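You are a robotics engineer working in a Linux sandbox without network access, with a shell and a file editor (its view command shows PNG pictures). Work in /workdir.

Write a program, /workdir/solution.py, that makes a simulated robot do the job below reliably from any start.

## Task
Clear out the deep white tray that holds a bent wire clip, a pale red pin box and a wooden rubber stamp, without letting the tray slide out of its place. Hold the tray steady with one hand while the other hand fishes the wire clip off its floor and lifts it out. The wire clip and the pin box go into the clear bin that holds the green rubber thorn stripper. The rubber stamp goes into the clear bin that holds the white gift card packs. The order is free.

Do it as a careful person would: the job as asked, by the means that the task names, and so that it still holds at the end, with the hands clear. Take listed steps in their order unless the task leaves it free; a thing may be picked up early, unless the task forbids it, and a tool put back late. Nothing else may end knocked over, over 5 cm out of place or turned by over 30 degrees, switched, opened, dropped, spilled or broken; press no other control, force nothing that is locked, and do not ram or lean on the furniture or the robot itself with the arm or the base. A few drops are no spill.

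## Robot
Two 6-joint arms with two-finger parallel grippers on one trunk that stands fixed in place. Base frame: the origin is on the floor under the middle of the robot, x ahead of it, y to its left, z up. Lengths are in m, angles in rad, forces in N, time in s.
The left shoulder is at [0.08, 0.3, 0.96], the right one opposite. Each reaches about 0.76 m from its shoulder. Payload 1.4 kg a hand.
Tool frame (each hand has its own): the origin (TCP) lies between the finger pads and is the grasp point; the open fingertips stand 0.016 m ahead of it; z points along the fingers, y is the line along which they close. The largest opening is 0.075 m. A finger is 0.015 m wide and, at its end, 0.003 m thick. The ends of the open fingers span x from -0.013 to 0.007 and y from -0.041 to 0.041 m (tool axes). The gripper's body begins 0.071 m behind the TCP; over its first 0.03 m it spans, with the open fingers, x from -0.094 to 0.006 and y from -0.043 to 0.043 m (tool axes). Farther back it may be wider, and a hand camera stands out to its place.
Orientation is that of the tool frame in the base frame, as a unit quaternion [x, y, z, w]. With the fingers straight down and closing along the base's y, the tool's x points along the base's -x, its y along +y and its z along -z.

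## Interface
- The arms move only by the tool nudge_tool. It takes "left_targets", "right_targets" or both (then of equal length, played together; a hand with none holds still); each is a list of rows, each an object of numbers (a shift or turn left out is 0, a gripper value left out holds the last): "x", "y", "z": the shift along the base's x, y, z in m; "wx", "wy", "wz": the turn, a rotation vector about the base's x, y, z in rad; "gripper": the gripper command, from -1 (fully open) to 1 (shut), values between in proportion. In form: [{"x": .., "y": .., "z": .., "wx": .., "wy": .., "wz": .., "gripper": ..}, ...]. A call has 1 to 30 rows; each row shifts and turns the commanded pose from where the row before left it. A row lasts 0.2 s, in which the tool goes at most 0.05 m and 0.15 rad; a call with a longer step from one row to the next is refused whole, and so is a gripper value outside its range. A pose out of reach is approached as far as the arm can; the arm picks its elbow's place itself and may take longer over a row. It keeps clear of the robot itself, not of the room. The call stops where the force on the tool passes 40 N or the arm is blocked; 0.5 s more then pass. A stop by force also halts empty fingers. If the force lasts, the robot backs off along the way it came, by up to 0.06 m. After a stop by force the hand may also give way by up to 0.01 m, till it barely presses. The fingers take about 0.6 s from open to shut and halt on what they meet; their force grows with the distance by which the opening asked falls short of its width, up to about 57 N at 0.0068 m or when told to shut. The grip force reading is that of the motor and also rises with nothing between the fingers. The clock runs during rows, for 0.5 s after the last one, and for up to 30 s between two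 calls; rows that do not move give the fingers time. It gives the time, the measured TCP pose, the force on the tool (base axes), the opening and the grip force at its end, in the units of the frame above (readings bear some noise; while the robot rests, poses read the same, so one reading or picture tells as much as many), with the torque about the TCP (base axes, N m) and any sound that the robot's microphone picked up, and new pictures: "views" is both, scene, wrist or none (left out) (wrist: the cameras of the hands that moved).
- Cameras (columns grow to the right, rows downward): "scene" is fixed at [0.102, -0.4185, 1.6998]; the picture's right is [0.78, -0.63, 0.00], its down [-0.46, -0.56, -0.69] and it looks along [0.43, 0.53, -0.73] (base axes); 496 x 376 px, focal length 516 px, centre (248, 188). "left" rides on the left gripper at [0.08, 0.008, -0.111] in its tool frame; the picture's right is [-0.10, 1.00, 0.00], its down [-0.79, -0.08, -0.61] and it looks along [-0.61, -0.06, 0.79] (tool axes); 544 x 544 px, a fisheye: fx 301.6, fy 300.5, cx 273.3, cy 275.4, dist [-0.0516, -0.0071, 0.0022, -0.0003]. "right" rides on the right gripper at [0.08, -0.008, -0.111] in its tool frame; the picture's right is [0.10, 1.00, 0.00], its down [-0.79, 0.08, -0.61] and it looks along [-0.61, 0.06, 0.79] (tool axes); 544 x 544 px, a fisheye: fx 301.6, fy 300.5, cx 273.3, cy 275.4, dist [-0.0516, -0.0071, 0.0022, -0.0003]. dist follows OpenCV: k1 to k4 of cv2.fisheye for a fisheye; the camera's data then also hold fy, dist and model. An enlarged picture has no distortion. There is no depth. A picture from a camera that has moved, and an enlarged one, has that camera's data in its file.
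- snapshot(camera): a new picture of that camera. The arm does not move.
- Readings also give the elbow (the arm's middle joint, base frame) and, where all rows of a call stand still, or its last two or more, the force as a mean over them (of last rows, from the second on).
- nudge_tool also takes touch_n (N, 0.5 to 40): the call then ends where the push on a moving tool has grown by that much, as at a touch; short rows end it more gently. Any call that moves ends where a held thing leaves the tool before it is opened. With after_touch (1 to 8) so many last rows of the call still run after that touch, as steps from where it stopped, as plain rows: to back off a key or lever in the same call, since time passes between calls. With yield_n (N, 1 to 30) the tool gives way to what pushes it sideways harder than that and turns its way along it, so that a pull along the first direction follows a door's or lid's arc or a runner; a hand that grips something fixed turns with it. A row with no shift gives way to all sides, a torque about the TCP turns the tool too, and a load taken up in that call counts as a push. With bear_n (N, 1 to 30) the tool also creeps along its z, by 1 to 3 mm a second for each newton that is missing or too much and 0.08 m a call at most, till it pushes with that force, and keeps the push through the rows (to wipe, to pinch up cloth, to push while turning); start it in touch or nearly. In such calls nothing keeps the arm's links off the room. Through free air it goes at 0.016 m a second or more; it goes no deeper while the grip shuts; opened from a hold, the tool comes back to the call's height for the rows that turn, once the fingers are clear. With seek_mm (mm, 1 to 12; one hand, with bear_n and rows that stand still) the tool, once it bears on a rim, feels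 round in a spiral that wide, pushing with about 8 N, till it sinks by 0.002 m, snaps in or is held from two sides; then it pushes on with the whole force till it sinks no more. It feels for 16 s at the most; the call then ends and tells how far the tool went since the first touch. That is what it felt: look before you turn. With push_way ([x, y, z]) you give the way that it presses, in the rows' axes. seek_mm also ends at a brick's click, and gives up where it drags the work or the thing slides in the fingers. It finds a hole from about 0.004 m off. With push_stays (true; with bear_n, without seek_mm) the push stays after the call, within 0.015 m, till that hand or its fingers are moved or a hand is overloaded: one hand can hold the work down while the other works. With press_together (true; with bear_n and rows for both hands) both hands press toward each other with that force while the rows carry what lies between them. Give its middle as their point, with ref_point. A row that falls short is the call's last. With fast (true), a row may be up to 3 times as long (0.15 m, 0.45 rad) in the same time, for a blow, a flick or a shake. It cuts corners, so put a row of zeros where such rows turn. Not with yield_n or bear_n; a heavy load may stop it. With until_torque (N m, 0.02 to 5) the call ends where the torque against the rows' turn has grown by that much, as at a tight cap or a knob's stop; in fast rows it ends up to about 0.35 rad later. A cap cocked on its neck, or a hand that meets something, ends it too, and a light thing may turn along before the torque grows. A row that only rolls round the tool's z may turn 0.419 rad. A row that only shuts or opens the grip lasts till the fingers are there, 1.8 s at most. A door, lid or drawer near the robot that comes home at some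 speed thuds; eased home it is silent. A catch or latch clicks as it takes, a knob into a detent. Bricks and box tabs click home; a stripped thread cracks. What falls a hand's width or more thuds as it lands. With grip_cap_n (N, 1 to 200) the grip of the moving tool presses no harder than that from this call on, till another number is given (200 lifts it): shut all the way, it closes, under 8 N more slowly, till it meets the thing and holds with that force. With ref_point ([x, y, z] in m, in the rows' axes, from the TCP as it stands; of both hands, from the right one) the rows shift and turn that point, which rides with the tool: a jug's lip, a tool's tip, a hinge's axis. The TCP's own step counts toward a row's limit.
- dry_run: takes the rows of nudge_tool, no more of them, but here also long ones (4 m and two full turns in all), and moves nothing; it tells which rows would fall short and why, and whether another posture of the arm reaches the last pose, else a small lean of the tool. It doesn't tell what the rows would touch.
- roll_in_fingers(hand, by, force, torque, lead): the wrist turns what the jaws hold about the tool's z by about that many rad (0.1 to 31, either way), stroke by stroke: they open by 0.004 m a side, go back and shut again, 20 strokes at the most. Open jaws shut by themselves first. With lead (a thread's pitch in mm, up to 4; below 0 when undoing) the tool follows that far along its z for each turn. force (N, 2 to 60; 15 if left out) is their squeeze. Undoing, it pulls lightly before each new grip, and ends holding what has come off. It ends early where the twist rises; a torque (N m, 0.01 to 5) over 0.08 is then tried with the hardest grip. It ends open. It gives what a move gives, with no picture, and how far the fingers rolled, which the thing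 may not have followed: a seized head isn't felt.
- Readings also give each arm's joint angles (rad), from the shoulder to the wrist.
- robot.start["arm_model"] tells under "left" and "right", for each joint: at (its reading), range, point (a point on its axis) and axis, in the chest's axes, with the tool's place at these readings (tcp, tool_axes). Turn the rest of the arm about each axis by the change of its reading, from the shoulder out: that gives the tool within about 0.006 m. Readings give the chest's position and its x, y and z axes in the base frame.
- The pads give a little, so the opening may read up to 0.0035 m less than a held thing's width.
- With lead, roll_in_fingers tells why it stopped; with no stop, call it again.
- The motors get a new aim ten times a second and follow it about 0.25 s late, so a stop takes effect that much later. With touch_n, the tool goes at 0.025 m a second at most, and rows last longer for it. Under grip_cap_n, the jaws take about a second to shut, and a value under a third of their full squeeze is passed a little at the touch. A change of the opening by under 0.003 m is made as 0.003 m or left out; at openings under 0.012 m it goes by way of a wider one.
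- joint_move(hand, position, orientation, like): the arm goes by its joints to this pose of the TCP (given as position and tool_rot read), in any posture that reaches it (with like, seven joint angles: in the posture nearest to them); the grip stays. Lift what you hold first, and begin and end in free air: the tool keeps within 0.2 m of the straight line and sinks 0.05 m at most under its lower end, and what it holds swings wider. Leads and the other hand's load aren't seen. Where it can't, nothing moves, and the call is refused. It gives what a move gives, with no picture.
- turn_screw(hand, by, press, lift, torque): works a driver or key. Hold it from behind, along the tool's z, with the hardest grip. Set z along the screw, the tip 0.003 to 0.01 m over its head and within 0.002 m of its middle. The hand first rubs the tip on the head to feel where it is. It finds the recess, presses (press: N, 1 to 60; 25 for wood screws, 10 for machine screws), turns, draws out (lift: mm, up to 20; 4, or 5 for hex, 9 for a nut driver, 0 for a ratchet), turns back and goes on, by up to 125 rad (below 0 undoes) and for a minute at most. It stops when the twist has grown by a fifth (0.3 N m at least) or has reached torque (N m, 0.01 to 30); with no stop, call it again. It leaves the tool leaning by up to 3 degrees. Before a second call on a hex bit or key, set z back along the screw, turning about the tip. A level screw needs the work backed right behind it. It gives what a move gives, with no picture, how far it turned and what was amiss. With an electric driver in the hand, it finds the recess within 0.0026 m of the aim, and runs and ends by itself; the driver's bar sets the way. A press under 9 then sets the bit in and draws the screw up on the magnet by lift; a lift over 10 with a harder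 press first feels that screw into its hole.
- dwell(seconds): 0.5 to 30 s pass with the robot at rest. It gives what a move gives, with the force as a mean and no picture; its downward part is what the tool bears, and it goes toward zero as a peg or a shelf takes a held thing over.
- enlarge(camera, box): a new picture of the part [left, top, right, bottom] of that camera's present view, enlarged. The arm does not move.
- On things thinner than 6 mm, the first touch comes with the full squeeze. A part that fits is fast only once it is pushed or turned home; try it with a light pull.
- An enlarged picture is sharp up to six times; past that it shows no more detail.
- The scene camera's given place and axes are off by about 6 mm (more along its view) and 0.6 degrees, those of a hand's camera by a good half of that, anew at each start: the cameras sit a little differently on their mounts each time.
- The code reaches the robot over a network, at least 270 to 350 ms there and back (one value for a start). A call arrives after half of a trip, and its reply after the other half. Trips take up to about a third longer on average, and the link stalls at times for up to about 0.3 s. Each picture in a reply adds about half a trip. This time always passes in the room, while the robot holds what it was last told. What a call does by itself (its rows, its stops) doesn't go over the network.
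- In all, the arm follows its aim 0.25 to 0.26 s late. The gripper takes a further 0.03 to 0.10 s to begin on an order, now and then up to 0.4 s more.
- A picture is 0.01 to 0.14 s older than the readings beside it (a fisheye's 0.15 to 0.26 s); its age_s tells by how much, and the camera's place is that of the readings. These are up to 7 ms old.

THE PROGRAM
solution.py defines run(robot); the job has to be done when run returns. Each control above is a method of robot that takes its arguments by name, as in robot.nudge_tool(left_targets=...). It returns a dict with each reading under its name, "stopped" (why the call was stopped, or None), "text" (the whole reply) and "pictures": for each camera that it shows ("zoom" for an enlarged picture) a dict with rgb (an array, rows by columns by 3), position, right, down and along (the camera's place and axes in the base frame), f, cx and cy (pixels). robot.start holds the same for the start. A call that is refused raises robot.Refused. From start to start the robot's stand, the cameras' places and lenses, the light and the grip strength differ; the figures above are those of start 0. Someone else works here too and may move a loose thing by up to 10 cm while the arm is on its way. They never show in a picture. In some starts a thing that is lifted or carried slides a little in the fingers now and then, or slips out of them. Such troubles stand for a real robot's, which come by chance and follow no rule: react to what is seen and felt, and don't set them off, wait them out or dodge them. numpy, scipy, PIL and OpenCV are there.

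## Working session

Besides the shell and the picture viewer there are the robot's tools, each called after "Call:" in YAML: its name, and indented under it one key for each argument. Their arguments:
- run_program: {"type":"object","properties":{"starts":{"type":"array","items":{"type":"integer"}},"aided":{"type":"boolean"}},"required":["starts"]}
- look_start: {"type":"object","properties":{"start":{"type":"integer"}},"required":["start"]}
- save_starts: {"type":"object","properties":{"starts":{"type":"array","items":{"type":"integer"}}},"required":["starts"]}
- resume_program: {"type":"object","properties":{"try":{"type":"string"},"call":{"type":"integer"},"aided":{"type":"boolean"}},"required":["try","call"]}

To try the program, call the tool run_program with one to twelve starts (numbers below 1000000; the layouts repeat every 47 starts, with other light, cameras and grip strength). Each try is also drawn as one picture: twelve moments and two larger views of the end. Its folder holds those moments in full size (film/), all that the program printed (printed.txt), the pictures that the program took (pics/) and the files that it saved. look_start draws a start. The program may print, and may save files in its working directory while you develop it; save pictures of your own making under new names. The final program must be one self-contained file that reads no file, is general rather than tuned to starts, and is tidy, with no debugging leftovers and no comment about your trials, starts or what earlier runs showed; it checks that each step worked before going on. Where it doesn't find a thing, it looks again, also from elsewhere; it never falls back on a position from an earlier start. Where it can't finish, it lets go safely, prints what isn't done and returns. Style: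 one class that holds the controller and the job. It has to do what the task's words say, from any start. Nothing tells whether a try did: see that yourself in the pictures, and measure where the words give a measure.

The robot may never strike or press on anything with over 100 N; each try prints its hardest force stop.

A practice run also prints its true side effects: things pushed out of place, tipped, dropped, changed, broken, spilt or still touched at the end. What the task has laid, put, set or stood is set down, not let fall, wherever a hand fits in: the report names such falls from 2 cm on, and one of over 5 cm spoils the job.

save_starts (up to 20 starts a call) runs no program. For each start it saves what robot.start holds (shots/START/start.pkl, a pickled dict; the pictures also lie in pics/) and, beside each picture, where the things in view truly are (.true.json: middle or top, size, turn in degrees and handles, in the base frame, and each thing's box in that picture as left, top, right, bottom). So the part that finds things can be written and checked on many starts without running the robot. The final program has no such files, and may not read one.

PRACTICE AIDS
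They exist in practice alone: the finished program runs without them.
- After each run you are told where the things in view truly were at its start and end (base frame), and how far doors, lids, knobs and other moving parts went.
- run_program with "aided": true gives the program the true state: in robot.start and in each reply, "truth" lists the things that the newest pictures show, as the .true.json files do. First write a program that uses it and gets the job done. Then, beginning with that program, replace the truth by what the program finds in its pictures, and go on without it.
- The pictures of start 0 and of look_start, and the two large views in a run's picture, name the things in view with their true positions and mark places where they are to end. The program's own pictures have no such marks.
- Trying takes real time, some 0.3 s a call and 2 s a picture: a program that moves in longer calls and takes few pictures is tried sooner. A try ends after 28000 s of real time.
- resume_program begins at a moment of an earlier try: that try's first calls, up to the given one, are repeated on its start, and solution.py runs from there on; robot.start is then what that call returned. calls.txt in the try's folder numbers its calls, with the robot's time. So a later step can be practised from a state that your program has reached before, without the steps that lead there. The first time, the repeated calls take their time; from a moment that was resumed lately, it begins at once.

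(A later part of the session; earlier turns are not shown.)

```bash
cd /workdir; grep -v "outline\|SETBACK in [tf]" runs/018_start6/log.txt | sed -n '/^DROP wire/,$p' | cut -c1-170 | head -120
```

```text
DROP wire clip [   9   76 1031] path 0.09
   TRUTH clip [ 542.  126. 1017.] -> [542. 126. 914.] 82.0 2
   TEXT ['heard: thud']
  grip 10 -> 10.2 0.2 moved [ 0.1 -0.6  0.6]
  grip 0 -> 0.0 9.1 moved [0.2 0.5 0. ]
SETBACK in pick dropped on purpose
fill bin with the thorn stripper wire clip t343 call 134
survey t343 call 134
  grip 32 -> 31.7 0.1 moved [ 0.2 -0.   0. ]
  grip 0 -> 0.0 8.9 moved [0. 0. 0.]
  tray sc 114 [553.3  62.8] -0.3
inspect left bin with the thorn stripper t354 call 142
  look 55 left call 144 sc 97 [-2.5 -0.1  1.9] [-0.1 -0.4  0.1]
  look 56 left call 146 sc 89 [ 0.8  2.  -0.2] [ 0.2 -0.2  0. ]
  look 57 left call 148 sc 87 [ 0.  -1.9  0.5] [-0.  -0.1 -0.2]
  look 58 left call 150 sc 105 [-0.7  0.1 -0.4] [-0.  0. -0.]
  look 59 left call 152 sc 27 [0.2 0.2 0.1] [ 0.  -0.1  0. ]
find wire clip bin with the thorn stripper t382 call 152
   fit wire clip [52, 55, 56] n 16642 [ -4  63 911] yaw -9 lean 0 gap -0 m [83 85 81] 0.9s err [4. 1. 2.] y82 t3
   fit wire clip [52, 55, 56] n 30000 [ -4  63 911] yaw -9 lean 0 gap -0 m [83 86 82] 1.1s err [4. 1. 1.] y82 t3
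find pin box bin with the thorn stripper t382 call 152
   fit pin box [52, 55, 56] n 33274 [  2 -15 924] yaw -0 lean 0 gap 0 m [103  -3 106] 1.7s err [ 2. -0.  0.] y0 t0
transfer left right wire clip bin with the thorn stripper t382 call 152
   grips 27 [  3 -15 928] h-0 t35 o75 w40 c11 | 27 [  3 -15 930] h-0 t41 o75 w40 c14 | 26 [ 10 -15 931] h-0 t33 o67 w40 c14 |
   place 22 [-26 -23 924] h-13 t35 perch 0 sink 0 lean 0 cl 6 6
   grips 17 [ 12  77 927] h16 t35 o33 w5 c11 | 16 [  7  76 933] h7 t28 o32 w5 c11 | 12 [-10  47 922] h-90 t35 o44 w20 c12 |
   place 38 [-32  17 911] h-5 t35 perch -0 sink 0 lean 0 cl 11 10
   place 39 [-18  21 911] h3 t35 perch -0 sink 0 lean 0 cl 7 11
   place 38 [-17  24 911] h64 t16 perch 0 sink 0 lean 0 cl 4 10
hold_tray right  t382 call 152
   wall 8 [-72 -62 964] h76 t33
  settle [ -72  -62 1009] calls 3 True lack [ 0.2 -1.8 -1.5] lead [0.  2.  6.1] [-8.2, -6.1, -5.9]
  look 60 right call 157 sc 92 [-1.4  1.4  1.8] [-0.2 -0.5 -0.6]
  settle [ -72  -62 1004] calls 1 True lack [ 0.8 -0.7 -0.5] lead [0.6 1.2 4.5] [6.0, 3.6, 2.9]
  settle [-72 -62 986] calls 1 True lack [0.4 0.7 4.3] lead [1.  2.  8.8] [6.6, 4.4, 2.1]
  settle [-72 -62 974] calls 1 True lack [ 0.5 -0.3 -1.7] lead [1.5 1.6 7.1] [6.2, 4.5, 3.0]
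  settle [-72 -62 964] calls 1 True lack [-1.1  0.1 -0.4] lead [0.4 1.7 6.7] [5.9, 5.0, 2.5]
  grip 0 -> 2.9 12.5 moved [-1.2 -0.5 -1.8]
approach left wire clip  t414 call 162
  look 61 left call 164 sc 68 [ 4.3 -2.8  2.3] [ 0.1 -0.  -0.8]
   fit wire clip [61, 62] n 3960 [ -5  64 911] yaw -8 lean 0 gap -0 m [89  4] 0.6s err [3. 0. 1.] y83 t2
   fit wire clip [61, 62, 52, 55, 56] n 1 [ -4  63 911] yaw -9 lean 0 gap -0 m [89  1 82 86 81] 0.8s err [4. 0. 1.] y83 t2
  settle [ 12  77 998] calls 3 True lack [-0.2 -0.3  1. ] lead [-0.4  1.1  9.7] [-1.2, 0.9, -2.4]
  look 63 left call 169 sc 67 [-0.1 -1.7 -1. ] [-0.1  0.  -0.2]
   fit wire clip [63, 64] n 3960 [ -5  63 911] yaw -8 lean 0 gap -0 m [89  4] 0.6s err [3. 0. 1.] y83 t2
   fit wire clip [63, 64, 61, 62, 52, 55, 56] n 1 [ -4  63 911] yaw -9 lean 0 gap -0 m [86  0 90  1 81 86 79] 1.1s err [5. 0. 1.] y83 t2
   grips 17 [ 14  78 925] h19 t35 o29 w4 c11 |
pick left wire clip  t426 call 170
  grip 29 -> 29.1 0.1 moved [ 0.1 -0.2  3. ]
  settle [ 14  78 999] calls 1 True lack [ 1.2  0.3 -6.4] lead [0.6 1.5 0.3] [-10.6, 4.4, -4.6]
  settle [ 14  78 965] calls 1 True lack [-0.7  0.9  8.2] lead [-0.1  2.3  8.5] [9.4, -4.3, 2.6]
  settle [ 14  78 947] calls 1 True lack [ 0.1 -0.6  1.1] lead [0.1 1.7 9.6] [9.2, -6.0, 1.8]
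  settle [ 14  78 935] calls 1 True lack [ 0.7  0.2 -2.9] lead [0.7 1.9 6.7] [4.6, -2.4, 1.9]
  settle [ 14  78 925] calls 1 True lack [-0.9 -0.3 -2.7] lead [-0.1  1.6  4. ] [5.3, -2.3, 1.2]
   TRUTH clip [540. 126. 914.] -> [538. 129. 914.] 78.0 2
  grip 0 -> 2.2 28.3 moved [-0.9  0.5 -2.3]
   TRUTH clip [538. 129. 914.] -> [ 538.  129. 1025.] 78.0 1
  look 65 left call 179 sc 54 [-0.6  0.6  2.2] [ 0.1 -0.1 -0. ]
   fit wire clip [65, 66] n 3000 [  -8   67 1025] yaw -12 lean 2 gap 113 m [80 84] 0.5s err [4. 2. 2.] y78 t1
  slid [ 0.6  2.6 -5.1] [ 3.3 -0.3  1.9] w 0.0022
  grip 32 -> 31.7 0.0 moved [-0.1  0.  -0. ]
set_down left bin with the thorn stripper   t453 call 183
   place 38 [-31  17 911] h4 t35 perch -0 sink 0 lean 1 cl 11 13
   TRUTH clip [ 537.  129. 1026.] -> [ 529.  293. 1013.] 61.0 4
  tray sc 115 [551.7  63. ] 0.9
  look 68 left call 186 sc 41 [-0.9  0.1 -1.1] [-0.2  0.1  0.4]
   fit wire clip [68, 69] n 3000 [ -10  234 1012] yaw -29 lean 2 gap 99 m [65 82] 0.6s err [9. 7. 2.] y61 t4
  slid [ 0.7 -0.5  1. ] [ 0.7  1.3 -0.3] w 0.0022
   place 38 [-33  17 911] h4 t36 perch -0 sink 0 lean 1 cl 11 13
   TRUTH clip [ 529.  293. 1014.] -> [530. 293. 955.] 61.0 3
  settle [ 17 238 966] calls 1 True lack [-0.7  0.6 -1.3] lead [-0.7 -0.   7. ] [6.8, 0.5, 0.6]
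   TRUTH clip [530. 293. 955.] -> [530. 293. 936.] 61.0 3
  settle [ 17 238 948] calls 1 True lack [-0.  -0.4 -0.5] lead [-0.7 -0.4  6.5] [5.7, -0.5, 2.0]
   TRUTH clip [530. 293. 936.] -> [530. 293. 927.] 61.0 3
  settle [ 17 238 936] calls 1 True lack [-0.4  0.2 -3.6] lead [-1.1 -0.3  2.9] [5.7, 0.1, 2.2]
   TRUTH clip [530. 293. 927.] -> [530. 293. 918.] 61.0 2
  settle [ 17 238 926] calls 2 True lack [-0.5  0.4 -2.7] lead [-1.9  1.3 -4. ] [2.5, -0.2, 4.4]
  grip 16 -> 16.0 0.0 moved [-0.2  0.  -2.7]
survey t476 call 195
  tray sc 116 [551.7  62.8] 0.9
inspect left bin with the thorn stripper t479 call 199
  look 73 left call 201 sc 98 [-1.4  2.2  2.2] [ 0.  -0.4  0.8]
  look 74 left call 203 sc 93 [0.2 0.7 0. ] [ 0.1 -0.1  0.1]
  look 75 left call 205 sc 90 [0.3 1.4 0.5] [-0.  -0.1  0.1]
  look 76 left call 207 sc 106 [-0.8 -0.5 -1.4] [ 0.1  0.2 -0. ]
  look 77 left call 209 sc 26 [ 0.1  0.4 -0.9] [ 0.1  0.2 -0. ]
find wire clip bin with the thorn stripper t506 call 209
   fit wire clip [70, 73, 74] n 16632 [-77  -8 914] yaw 29 lean 0 gap -0 m [15  7 33] 0.9s err [ -60. -228.   -1.] y61 t2
   fit wire clip [70, 73, 74] n 30000 [-83  14 931] yaw 112 lean 93 gap 0 m [34 37 63] 1.1s err [ -76. -209.   11.] y61 t2
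find pin box bin with the thorn stripper t506 call 209
   fit pin box [70, 73, 74] n 33274 [  3 -15 924] yaw 1 lean 0 gap 0 m [102   0 107] 1.6s err [ 3. -0.  0.] y1 t0
transfer left right wire clip bin with the thorn stripper t506 call 209
   grips 27 [  4 -15 927] h1 t38 o67 w40 c13 | 27 [  3 -15 931] h1 t42 o68 w40 c14 |
   place 24 [-24 -22 925] h-16 t36 perch 0 sink 0 lean 1 cl 3 9
   grips 13 [-80  18 933] h-79 t33 o72 w15 c7 | 13 [-80  18 931] h-78 t27 o72 w16 c5 | 3 [-78  52 947] h59 t28 o72 w4 c15 |
   place -84 [ -7  18 924] h20 t20 perch 0 sink 0 lean 77 cl 4 9
approach left wire clip  t506 call 209
  look 78 left call 211 sc 84 [-0.8 -0.4 -0. ] [ 0.2 -0.1  0. ]
   fit wire clip [78, 79] n 8376 [-80  31 928] yaw 78 lean 87 gap 0 m [31 30] 0.5s err [ -74. -193.   12.] y61 t2
   fit wire clip [78, 79, 70, 73, 74] n 1 [-83  14 931] yaw 112 lean 93 gap 0 m [ 8 30 34 37 63] 0.7s err [ -76. -209.   11.] y61 t2
  settle [-80  18 998] calls 1 True lack [-0.  -1.1  5.4] lead [-2.6 -1.6  7.5] [-3.6, 0.3, -3.4]
  look 80 left call 214 sc 73 [-2.1 -1.7 -1. ] [ 0.   0.4 -0.3]
   fit wire clip [80, 81] n 8376 [-83  59 931] yaw 108 lean 94 gap 0 m [31 43] 0.6s err [ -77. -163.   11.] y61 t2
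   fit wire clip [80, 81, 78, 79, 70, 73, 74] n 1 [-82  14 931] yaw 109 lean 94 gap 0 m [14 31 11 29 33 36 60] 1.0s err [ -76. -208.   11.] y61 t2
   grips 11 [-79  -7 951] h-93 t32 o54 w4 c2 |
pick left wire clip  t527 call 215
  grip 54 -> 55.7 0.1 moved [ 1.4 -0.1  1.5]
  settle [-79  -7 993] calls 1 True lack [ 0.4 -0.9 -4.4] lead [-1.8 -1.5  1.8] [-6.5, 2.9, -2.3]
  settle [-79  -7 991] calls 1 True lack [ 0.7  1.5 -1.7] lead [-1. -0.  0.] [3.7, -1.3, 2.7]
  settle [-79  -7 973] calls 1 True lack [-1.   0.6  6. ] lead [-2.   0.6  6. ] [5.6, -1.2, 3.0]
  settle [-79  -7 961] calls 1 True lack [ 0.5 -0.2  0.7] lead [-1.5  0.5  6.7] [2.4, -1.2, 1.1]
  settle [-79  -7 951] calls 1 True lack [0.3 0.8 0.2] lead [-1.2  1.3  6.9] [5.2, -2.1, 1.7]
   TRUTH tray [538.  70. 936.] -> [535.  65. 940.] 88.0 4
   TRUTH box [540.  54. 924.] -> [536.  51. 928.] -2.0 4
  grip 0 -> 2.6 27.7 moved [ 5.9 -1.2  8.4]
   TRUTH tray [535.  65. 940.] -> [ 522.   67. 1021.] 89.0 9
   TRUTH box [536.  51. 928.] -> [ 523.   52. 1010.] -2.0 9
  look 82 left call 224 sc 11 [ 0.2 -0.1  0.5] [-0.  -0.1 -0. ]
   fit wire clip [82, 83] n 3000 [ -80   21 1048] yaw -163 lean 81 gap 126 m [32 47] 0.6s err [ -88. -212.  140.] y61 t2
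  slid [-7.9  1.4 -6.2] [-3.4 32.4  8.3] w 0.0026
```

View /workdir/runs/018_start6/film.png

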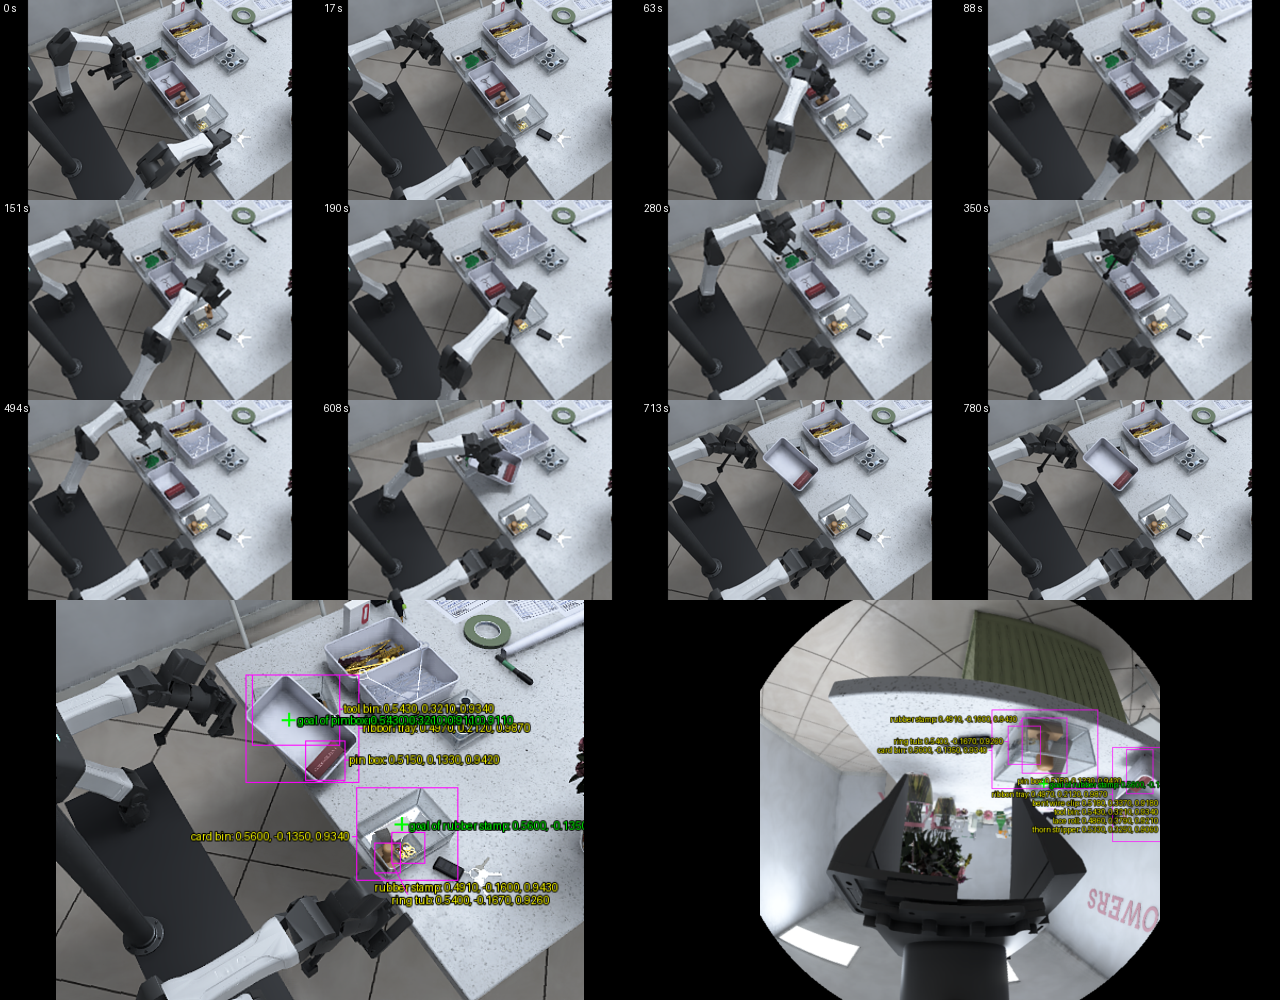

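```bash
cd /workdir; grep -v "outline\|SETBACK in [tf]\|  look\|settle.*True\|^survey\|^inspect\|^fill\|tray sc\|fit wire\|fit pin" runs/018_start5/log.txt | sed -n '/^DROP rub/,/^find wire/p' | cut -c1-150 | head -90
```

```text
DROP rubber stamp [  33 -123 1075] path 0.17
   TRUTH stamp [ 572. -102. 1059.] -> [565. -43. 947.] -88.0 68
  grip 34 -> 34.2 0.1 moved [ 1.1 -0.7 -0.3]
  grip 0 -> 0.4 0.0 moved [0.4 0.8 0.2]
SETBACK in set_down dropped on purpose
  grip 0 -> 0.4 0.0 moved [0. 0. 0.]
find rubber stamp bin with the gift cards t129 call 54
   fit rubber stamp [14, 17, 18] n 38818 [ 32 -47 933] yaw -133 lean 0 gap 0 m [43 54 57] 2.1s err [ 5.  9. -8.] y-87 t68
   fit rubber stamp [14, 17, 18] n 30000 [ 28 -49 946] yaw 103 lean 36 gap -0 m [64 51 61] 1.9s err [ 2. 13. -1.] y-87 t68
transfer right left rubber stamp bin with the gift cards t129 call 54
   grips
draw_out right left rubber stamp t129 call 54
hold_tray left  t129 call 54
   wall 10 [-72  87 964] h-79 t39
  grip 0 -> 2.9 12.0 moved [-0.3  1.3 -2.8]
   fit rubber stamp [23, 24] n 4488 [ 30 -45 933] yaw -140 lean 0 gap 0 m [52 49] 0.9s err [ 5. 10. -9.] y-90 t68
   fit rubber stamp [23, 24, 14, 17, 18] n 1 [ 32 -46 933] yaw -132 lean 0 gap 0 m [56 42 44 52 57] 1.2s err [ 4.  9. -9.] y-90 t68
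   TRUTH stamp [565. -40. 948.] -> [564. -37. 948.] -94.0 68
   TRUTH box [539.   7. 925.] -> [539.  10. 925.] 3.0 1
   TRUTH stamp [564. -37. 948.] -> [547. -22. 947.] -60.0 69
   TRUTH clip [547.  75. 914.] -> [546.  81. 914.] 87.0 2
   TRUTH box [539.  10. 925.] -> [528.  24. 925.] 6.0 1
  grip 32 -> 32.0 0.1 moved [0.5 0.4 0.1]
find rubber stamp bin with the gift cards t216 call 88
   fit rubber stamp [25, 28, 29] n 38818 [  9 -51 955] yaw 131 lean 21 gap 0 m [70 70 52] 2.0s err [ -2. -12.  -0.] y-54 t69
   fit rubber stamp [25, 28, 29] n 30000 [ -2 -43 969] yaw 125 lean 23 gap 32 m [67 76 58] 1.8s err [-3.  0. 32.] y-54 t69
transfer right left rubber stamp bin with the gift cards t216 call 88
   grips 17 [  5 -53 973] h42 t38 o75 w63 c4 | 17 [  7 -50 974] h41 t44 o75 w64 c4 | 17 [  2 -55 970] h42 t45 o75 w63 c4 |
   place 24 [-67  11 956] h21 t20 perch 0 sink 0 lean 1 cl 2 12
approach right rubber stamp  t216 call 88
   fit rubber stamp [33, 34] n 4488 [  9 -51 951] yaw 124 lean 36 gap 0 m [61 58] 0.8s err [ -0. -14.  -1.] y-54 t69
   fit rubber stamp [33, 34, 25, 28, 29] n 1 [ 10 -50 955] yaw 128 lean 25 gap 0 m [43 67 70 68 54] 1.2s err [ -2. -11.   0.] y-54 t69
   fit rubber stamp [35, 36] n 4488 [  9 -51 951] yaw 124 lean 38 gap 0 m [60 56] 0.9s err [  0. -13.  -1.] y-54 t69
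   fit rubber stamp [35, 36, 33, 34, 25, 28, 29] n 1 [ 10 -50 955] yaw 127 lean 26 gap 0 m [40 63 44 66 69 68 54] 1.7s err [ -1. -11.  -0.] y-54 t69
   grips 16 [  5 -51 972] h39 t47 o75 w64 c4 |
pick right rubber stamp  t237 call 94
  grip 75 -> 74.9 0.1 moved [ 0.3  0.1 -0.1]
  settle [  5 -51 972] calls 3 False lack [-4.7 -2.  -5.8] lead [ -9.7  -6.2 -17.8] [5.6, 2.1, 2.9]
   TRUTH stamp [548. -22. 946.] -> [569. -40. 953.] -44.0 53
   TRUTH tray [540.  20. 936.] -> [542.  18. 936.] 90.0 0
  grip 0 -> 30.2 23.5 moved [ 1.4 -2.9  3.3]
   TRUTH stamp [569. -40. 953.] -> [563. -35. 948.] -67.0 63
  grip 75 -> 74.9 0.1 moved [-6.1 -2.4 -7.5]
SETBACK in pick the fingers missed the rubber stamp
   TRUTH stamp [563. -35. 948.] -> [561. -29. 945.] -67.0 71
find rubber stamp bin with the gift cards t292 call 118
   fit rubber stamp [37, 40, 41] n 38818 [ 19 -29 933] yaw -111 lean 0 gap 0 m [51 52 56] 2.0s err [ 1. 16. -6.] y-67 t71
   fit rubber stamp [37, 40, 41] n 30000 [ 21 -35 938] yaw 108 lean 27 gap -0 m [61 63 66] 1.8s err [ 3. 12.  0.] y-67 t71
transfer right left rubber stamp bin with the gift cards t292 call 118
   grips 26 [  5 -35 969] h5 t42 o54 w27 c11 | 26 [  4 -35 968] h0 t45 o55 w27 c11 | 26 [  5 -35 969] h7 t42 o58 w27 c11 |
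   place 16 [-69  18 930] h-8 t16 perch 0 sink 0 lean 1 cl 0 9
   place 14 [ 45 -12 933] h25 t32 perch 0 sink 0 lean 9 cl 9 17
approach right rubber stamp  t292 call 118
   fit rubber stamp [45, 46] n 4752 [ 18 -43 944] yaw 108 lean 48 gap 0 m [68 38] 0.8s err [-2.  8. -1.] y-67 t71
   fit rubber stamp [45, 46, 37, 40, 41] n 1 [ 21 -35 938] yaw 106 lean 29 gap -0 m [30 57 58 65 64] 1.1s err [ 2. 12.  0.] y-67 t71
   fit rubber stamp [47, 48] n 4752 [ 17 -43 943] yaw 110 lean 47 gap 0 m [58 27] 0.8s err [-3.  7. -3.] y-67 t71
   fit rubber stamp [47, 48, 45, 46, 37, 40, 41] n 1 [ 18 -39 944] yaw 116 lean 40 gap -0 m [38 48 46 54 55 59 37] 1.6s err [ 2. 11.  1.] y-67 t71
   grips 23 [  5 -59 965] h28 t43 o60 w31 c13 |
pick right rubber stamp  t313 call 124
  grip 60 -> 59.8 0.2 moved [0.2 0.1 0.7]
   TRUTH box [530.  22. 924.] -> [532.  24. 924.] 7.0 0
  settle [  5 -59 965] calls 1 False lack [ -4.4   1.6 -11.1] lead [-14.4   2.1 -23.1] [5.1, 1.3, 4.9]
SETBACK in pick the hand did not get down to the rubber stamp
find rubber stamp bin with the gift cards t366 call 148
   fit rubber stamp [49, 52, 53] n 38818 [ 20 -28 933] yaw -113 lean 0 gap 0 m [50 52 56] 1.9s err [ 2. 15. -6.] y-69 t72
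   fit rubber stamp [49, 52, 53] n 30000 [ 23 -55 944] yaw 85 lean 41 gap -0 m [52 78 60] 1.8s err [ 2. -5. -6.] y-69 t72
transfer right left rubber stamp bin with the gift cards t366 call 148
   grips 16 [ -3 -24 964] h3 t43 o58 w33 c6 | 16 [  5 -23 967] h-20 t56 o60 w33 c11 | 16 [  7 -24 965] h56 t41 o56 w32 c7 |
   place -26 [ 55 -22 939] h1 t41 perch 0 sink 0 lean 28 cl 4 4
   place -36 [ 45 -20 939] h67 t63 perch 0 sink 0 lean 26 cl 8 -1
   place -9 [ 43 -23 937] h14 t30 perch 0 sink 0 lean 21 cl 9 6
   place -11 [ 43 -22 937] h0 t36 perch 0 sink 0 lean 23 cl 10 6
approach right rubber stamp  t366 call 148
   fit rubber stamp [57, 58] n 4224 [ 23 -56 941] yaw 106 lean 35 gap -0 m [75 54] 0.9s err [ 3. -3. -8.] y-69 t72
   fit rubber stamp [57, 58, 49, 52, 53] n 1 [ 23 -55 943] yaw 90 lean 39 gap 0 m [70 54 54 86 65] 1.2s err [ 2. -4. -7.] y-69 t72
   fit rubber stamp [59, 60] n 4224 [ 23 -56 942] yaw 86 lean 36 gap 0 m [75 52] 0.9s err [ 2. -4. -7.] y-69 t72
   fit rubber stamp [59, 60, 57, 58, 49, 52, 53] n 1 [ 24 -56 942] yaw 95 lean 37 gap -0 m [73 55 73 55 55 87 65] 1.6s err [ 3. -4. -8.] y-69 t72
   grips 9 [ 11 -24 965] h58 t42 o69 w34 c6 |
pick right rubber stamp  t391 call 154
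  grip 69 -> 69.8 0.2 moved [-0.5 -0.2 -1.9]
   TRUTH stamp [561. -28. 945.] -> [552. -30. 927.] 131.0 109
  grip 0 -> 0.0 35.0 moved [ 0.3 -0.5  1. ]
  grip 69 -> 69.1 0.0 moved [0.7 0.3 3.6]
SETBACK in pick the fingers missed the rubber stamp
   fit rubber stamp [61, 64, 65] n 38818 [ 15 -54 931] yaw 128 lean 0 gap 0 m [45 61 64] 1.9s err [ 4. -4.  9.] y131 t109
   fit rubber stamp [61, 64, 65] n 30000 [ 16 -54 931] yaw 127 lean 0 gap 0 m [45 61 63] 1.7s err [ 4. -4.  9.] y131 t109
find wire clip bin with the thorn stripper t439 call 175
```

```bash
cd /workdir; grep -v "outline\|SETBACK in [tf]\|  look\|settle.*True\|^survey\|^inspect\|^fill\|tray sc\|fit wire\|fit pin" runs/018_start4/log.txt | sed -n '/^DROP rub/,/^find wire/p' | cut -c1-150 | head -50; grep -h -A14 "^draw_out" runs/018_start*/log.txt | cut -c1-150 | head -40
```

```text
DROP rubber stamp [   2  -72 1066] path 0.11
   TRUTH stamp [ 541.  -99. 1047.] -> [550. -75. 943.] 15.0 40
   TEXT ['heard: thud']
  grip 34 -> 33.7 0.0 moved [-0.1  0.3  0.1]
  grip 0 -> 0.0 43.4 moved [ 0.1 -0.4  7.1]
SETBACK in pick dropped on purpose
  grip 0 -> 0.0 44.2 moved [0. 0. 0.]
find rubber stamp bin with the gift cards t121 call 51
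   fit rubber stamp [12, 15, 16] n 38818 [ 12 -46 934] yaw 20 lean 27 gap -0 m [85 94 90] 1.9s err [ 4. -6.  1.] y12 t40
   fit rubber stamp [12, 15, 16] n 30000 [ 12 -48 934] yaw 16 lean 35 gap -0 m [85 98 90] 1.7s err [ 5. -5. -1.] y12 t40
transfer right left rubber stamp bin with the gift cards t121 call 51
   grips 20 [  4 -29 969] h13 t42 o60 w32 c11 | 20 [  2 -27 969] h-9 t39 o58 w32 c11 | 20 [  0 -31 967] h27 t59 o67 w32 c11 |
   place -10 [ 48 -28 934] h18 t43 perch 0 sink 0 lean 21 cl 5 14
   place -7 [ 49 -27 933] h-2 t34 perch 0 sink 0 lean 20 cl 6 19
   place 11 [ 58  16 934] h-45 t63 perch 0 sink 0 lean 11 cl 10 5
approach right rubber stamp  t121 call 51
   fit rubber stamp [20, 21] n 4488 [ 12 -49 934] yaw 17 lean 33 gap 0 m [93 85] 0.9s err [ 5. -7. -1.] y12 t40
   fit rubber stamp [20, 21, 12, 15, 16] n 1 [ 12 -48 934] yaw 16 lean 34 gap 0 m [93 85 85 97 90] 1.2s err [ 5. -6. -1.] y12 t40
   fit rubber stamp [22, 23] n 4488 [ 12 -48 934] yaw 15 lean 34 gap 0 m [91 86] 0.9s err [ 5. -6. -1.] y12 t40
   fit rubber stamp [22, 23, 20, 21, 12, 15, 16] n 1 [ 12 -48 934] yaw 15 lean 35 gap 0 m [91 86 93 86 86 97 90] 1.7s err [ 5. -5. -1.] y12 t40
   grips 20 [  3 -36 969] h59 t38 o57 w31 c11 |
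pick right rubber stamp  t146 call 57
  grip 57 -> 57.1 0.0 moved [-0.2  0.4  2.8]
  grip 0 -> 28.6 28.1 moved [-0.6  0.7 -0.2]
   TRUTH stamp [551. -73. 943.] -> [ 560. -100.  943.] 18.0 0
   TEXT ['stopped in row 6 (right hand): the held thing left the tool; the commanded pose is now the measured one']
SETBACK in pick the right arm stopped: stopped in row 6 (right hand): the held thing left the tool; the commanded pose is now the measured one
  grip 0 -> 0.0 44.1 moved [0. 0. 0.]
find rubber stamp bin with the gift cards t196 call 79
   fit rubber stamp [24, 27, 28] n 38818 [ 21 -70 930] yaw -161 lean 0 gap 0 m [75 92 94] 1.9s err [ 1. -1.  0.] y18 t0
   fit rubber stamp [24, 27, 28] n 30000 [ 21 -70 930] yaw -161 lean 0 gap 0 m [75 91 93] 1.7s err [ 1. -1.  0.] y18 t0
transfer right left rubber stamp bin with the gift cards t196 call 79
   grips 28 [ 21 -70 952] h-22 t41 o55 w27 c11 | 28 [ 18 -69 959] h-6 t36 o54 w27 c12 | 28 [ 22 -70 959] h1 t37 o54 w27 c11 |
   place 25 [ 54  15 932] h32 t36 perch 0 sink 0 lean 4 cl 10 9
   place 25 [ 52 -13 931] h-30 t38 perch 0 sink 0 lean 2 cl 6 9
   place 24 [ 50 -28 931] h7 t35 perch 0 sink 0 lean 2 cl 5 9
approach right rubber stamp  t196 call 79
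   fit rubber stamp [32, 33] n 3960 [ 20 -69 930] yaw 13 lean 0 gap 0 m [90 78] 0.9s err [-0.  0.  0.] y18 t0
   fit rubber stamp [32, 33, 24, 27, 28] n 1 [ 21 -69 930] yaw -162 lean 0 gap 0 m [91 76 76 91 93] 1.3s err [ 1. -0.  0.] y18 t0
   fit rubber stamp [34, 35] n 3960 [ 20 -69 930] yaw 13 lean 0 gap 0 m [86 78] 0.9s err [-0.  0.  0.] y18 t0
   fit rubber stamp [34, 35, 32, 33, 24, 27, 28] n 1 [ 21 -69 930] yaw -163 lean 0 gap 0 m [88 76 91 76 76 91 93] 1.7s err [ 1. -0.  0.] y18 t0
   grips 29 [ 21 -70 955] h-14 t37 o56 w27 c11 |
pick right rubber stamp  t218 call 85
  grip 56 -> 54.7 0.0 moved [-0.2 -0.1 -0.6]
  grip 0 -> 25.4 28.2 moved [0.3 0.6 0.3]
   TRUTH stamp [ 560. -100.  943.] -> [ 564. -102. 1053.] 19.0 9
   fit rubber stamp [36, 37] n 3000 [  26  -72 1040] yaw -163 lean 9 gap 105 m [89 86] 0.9s err [ 4. -1. -1.] y19 t9
  slid [ 0.  -0.3 -0.8] [ 1.8  1.1 -0.2] w 0.0254
set_down right bin with the gift cards   t236 call 93
   place 25 [ 51   8 931] h31 t37 perch 0 sink 0 lean 1 cl 7 6
draw_out right left rubber stamp t125 call 54
SETBACK in draw_out there is no room to grip the rubber stamp
SETBACK in transfer there is no room to grip the rubber stamp
SETBACK in fill there is no room to grip the rubber stamp
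fill bin with the thorn stripper wire clip t125 call 54
survey t125 call 54
   outline tray [22] 0.76 [536.7  21. ] -0.4
  tray sc 123 [537.7  21. ] -0.1
   outline orn stripper [23] 0.67 [559. 236.] 0.5
   outline e gift cards [24] 0.68 [ 560. -183.] 0.0
inspect left bin with the thorn stripper t147 call 58
  look 25 left call 60 sc 100 [-2.   1.6 -2.8] [ 1.4 -0.5  0.7]
  look 26 left call 62 sc 99 [-0.6 -1.6  0.5] [ 0.5 -0.2  0. ]
  look 27 left call 64 sc 90 [ 0.2 -0.4 -0.4] [-0.  -0.1 -0. ]
  look 28 left call 66 sc 109 [-0.2  0.9  0.5] [-0.1 -0.1  0. ]
--
draw_out left right pin box t482 call 198
hold_tray right  t482 call 198
   wall 10 [-73 -82 964] h80 t42
  settle [ -73  -82 1009] calls 1 True lack [-2.2 -1.1 -3.2] lead [-1.4  4.3 -6.4] [1.6, -0.5, 1.6]
  look 75 right call 201 sc 88 [-0.6  0.2  1.7] [-0.1 -0.1 -0.3]
  settle [ -73  -82 1004] calls 1 True lack [-0.6 -0.2  1.3] lead [-1.9  4.1 -5.1] [3.2, 0.9, 2.4]
  settle [-73 -82 986] calls 1 True lack [0.  0.2 2. ] lead [-1.9  4.3 -3.1] [3.4, 1.1, 2.3]
  settle [-73 -82 974] calls 1 True lack [-1.9 -0.4 -1.9] lead [-3.8  3.9 -5. ] [1.4, 0.8, 0.6]
  settle [-73 -82 964] calls 3 True lack [-0.1 -0.6 -0.2] lead [-2.1  3.9 -0.3] [-2.5, -0.7, -3.6]
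   TRUTH tray [538.  19. 936.] -> [542.  19. 937.] 90.0 1
   TRUTH box [542.  97. 924.] -> [545.  97. 925.] -8.0 1
  grip 0 -> 2.4 56.3 moved [-0.3  1.7  4.4]
  look 76 left call 210 sc 88 [-2.9 -0.5 -2.4] [ 0.1  0.6 -0.5]
   fit pin box [76, 77] n 3432 [  5  78 924] yaw 173 lean 0 gap 0 m [57 77] 0.7s err [ 2. -0. -1.] y-8 t1
   fit pin box [76, 77, 67, 70, 71] n 1 [  6  79 924] yaw -8 lean 0 gap 0 m [58 77 76 85  8] 1.1s err [ 3.  0. -1.] y-8 t1
--
draw_out left right pin box t662 call 278
SETBACK in draw_out there is no room to grip the pin box
SETBACK in transfer there is no room to grip the pin box
SETBACK in fill there is no room to grip the pin box
fill bin with the thorn stripper wire clip t662 call 278
survey t662 call 278
   outline tray [103] 0.73 [539.8  19.2] -0.5
  tray sc 118 [539.8  19.2] -0.5
```

```bash
cd /workdir; ls; wc -l src/*.py; cat dev/build.sh; cat dev/ed.py
```

```text
dev
main.py
pics
runs
shots
solution.py
src
src_old
src_v2
src_v3
src_v4
start0
view
  103 src/a_geo.py
   92 src/b_things.py
  201 src/c_pic.py
  141 src/c_things.py
   67 src/d_arm.py
  216 src/e_plan.py
  524 src/f_job.py
    2 src/z_run.py
 1346 total
#!/bin/bash
cd /workdir; cat src/[a-y]_*.py > main.py
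if [ -n "$1" ]; then cat main.py dev/$1 > solution.py; else cat src/z_*.py >> main.py; cp main.py solution.py; fi
python3 -m pyflakes solution.py 2>/dev/null | head; python3 -c "import ast;ast.parse(open('solution.py').read())"; wc -l solution.py
def sub(f,a,b,cnt=1):
    s=open(f).read(); assert s.count(a)>=1,(f,a); open(f,'w').write(s.replace(a,b) if cnt==0 else s.replace(a,b,cnt))
def cut(f,a,b,new):
    s=open(f).read(); i=s.index(a); j=s.index(b,i) if b else len(s); open(f,'w').write(s[:i]+new+s[j:])
A,B,CP,CT,D,E,F,DBG=['src/'+n+'.py' for n in 'a_geo b_things c_pic c_things d_arm e_plan f_job'.split()]+['dev/dbg.py']
```

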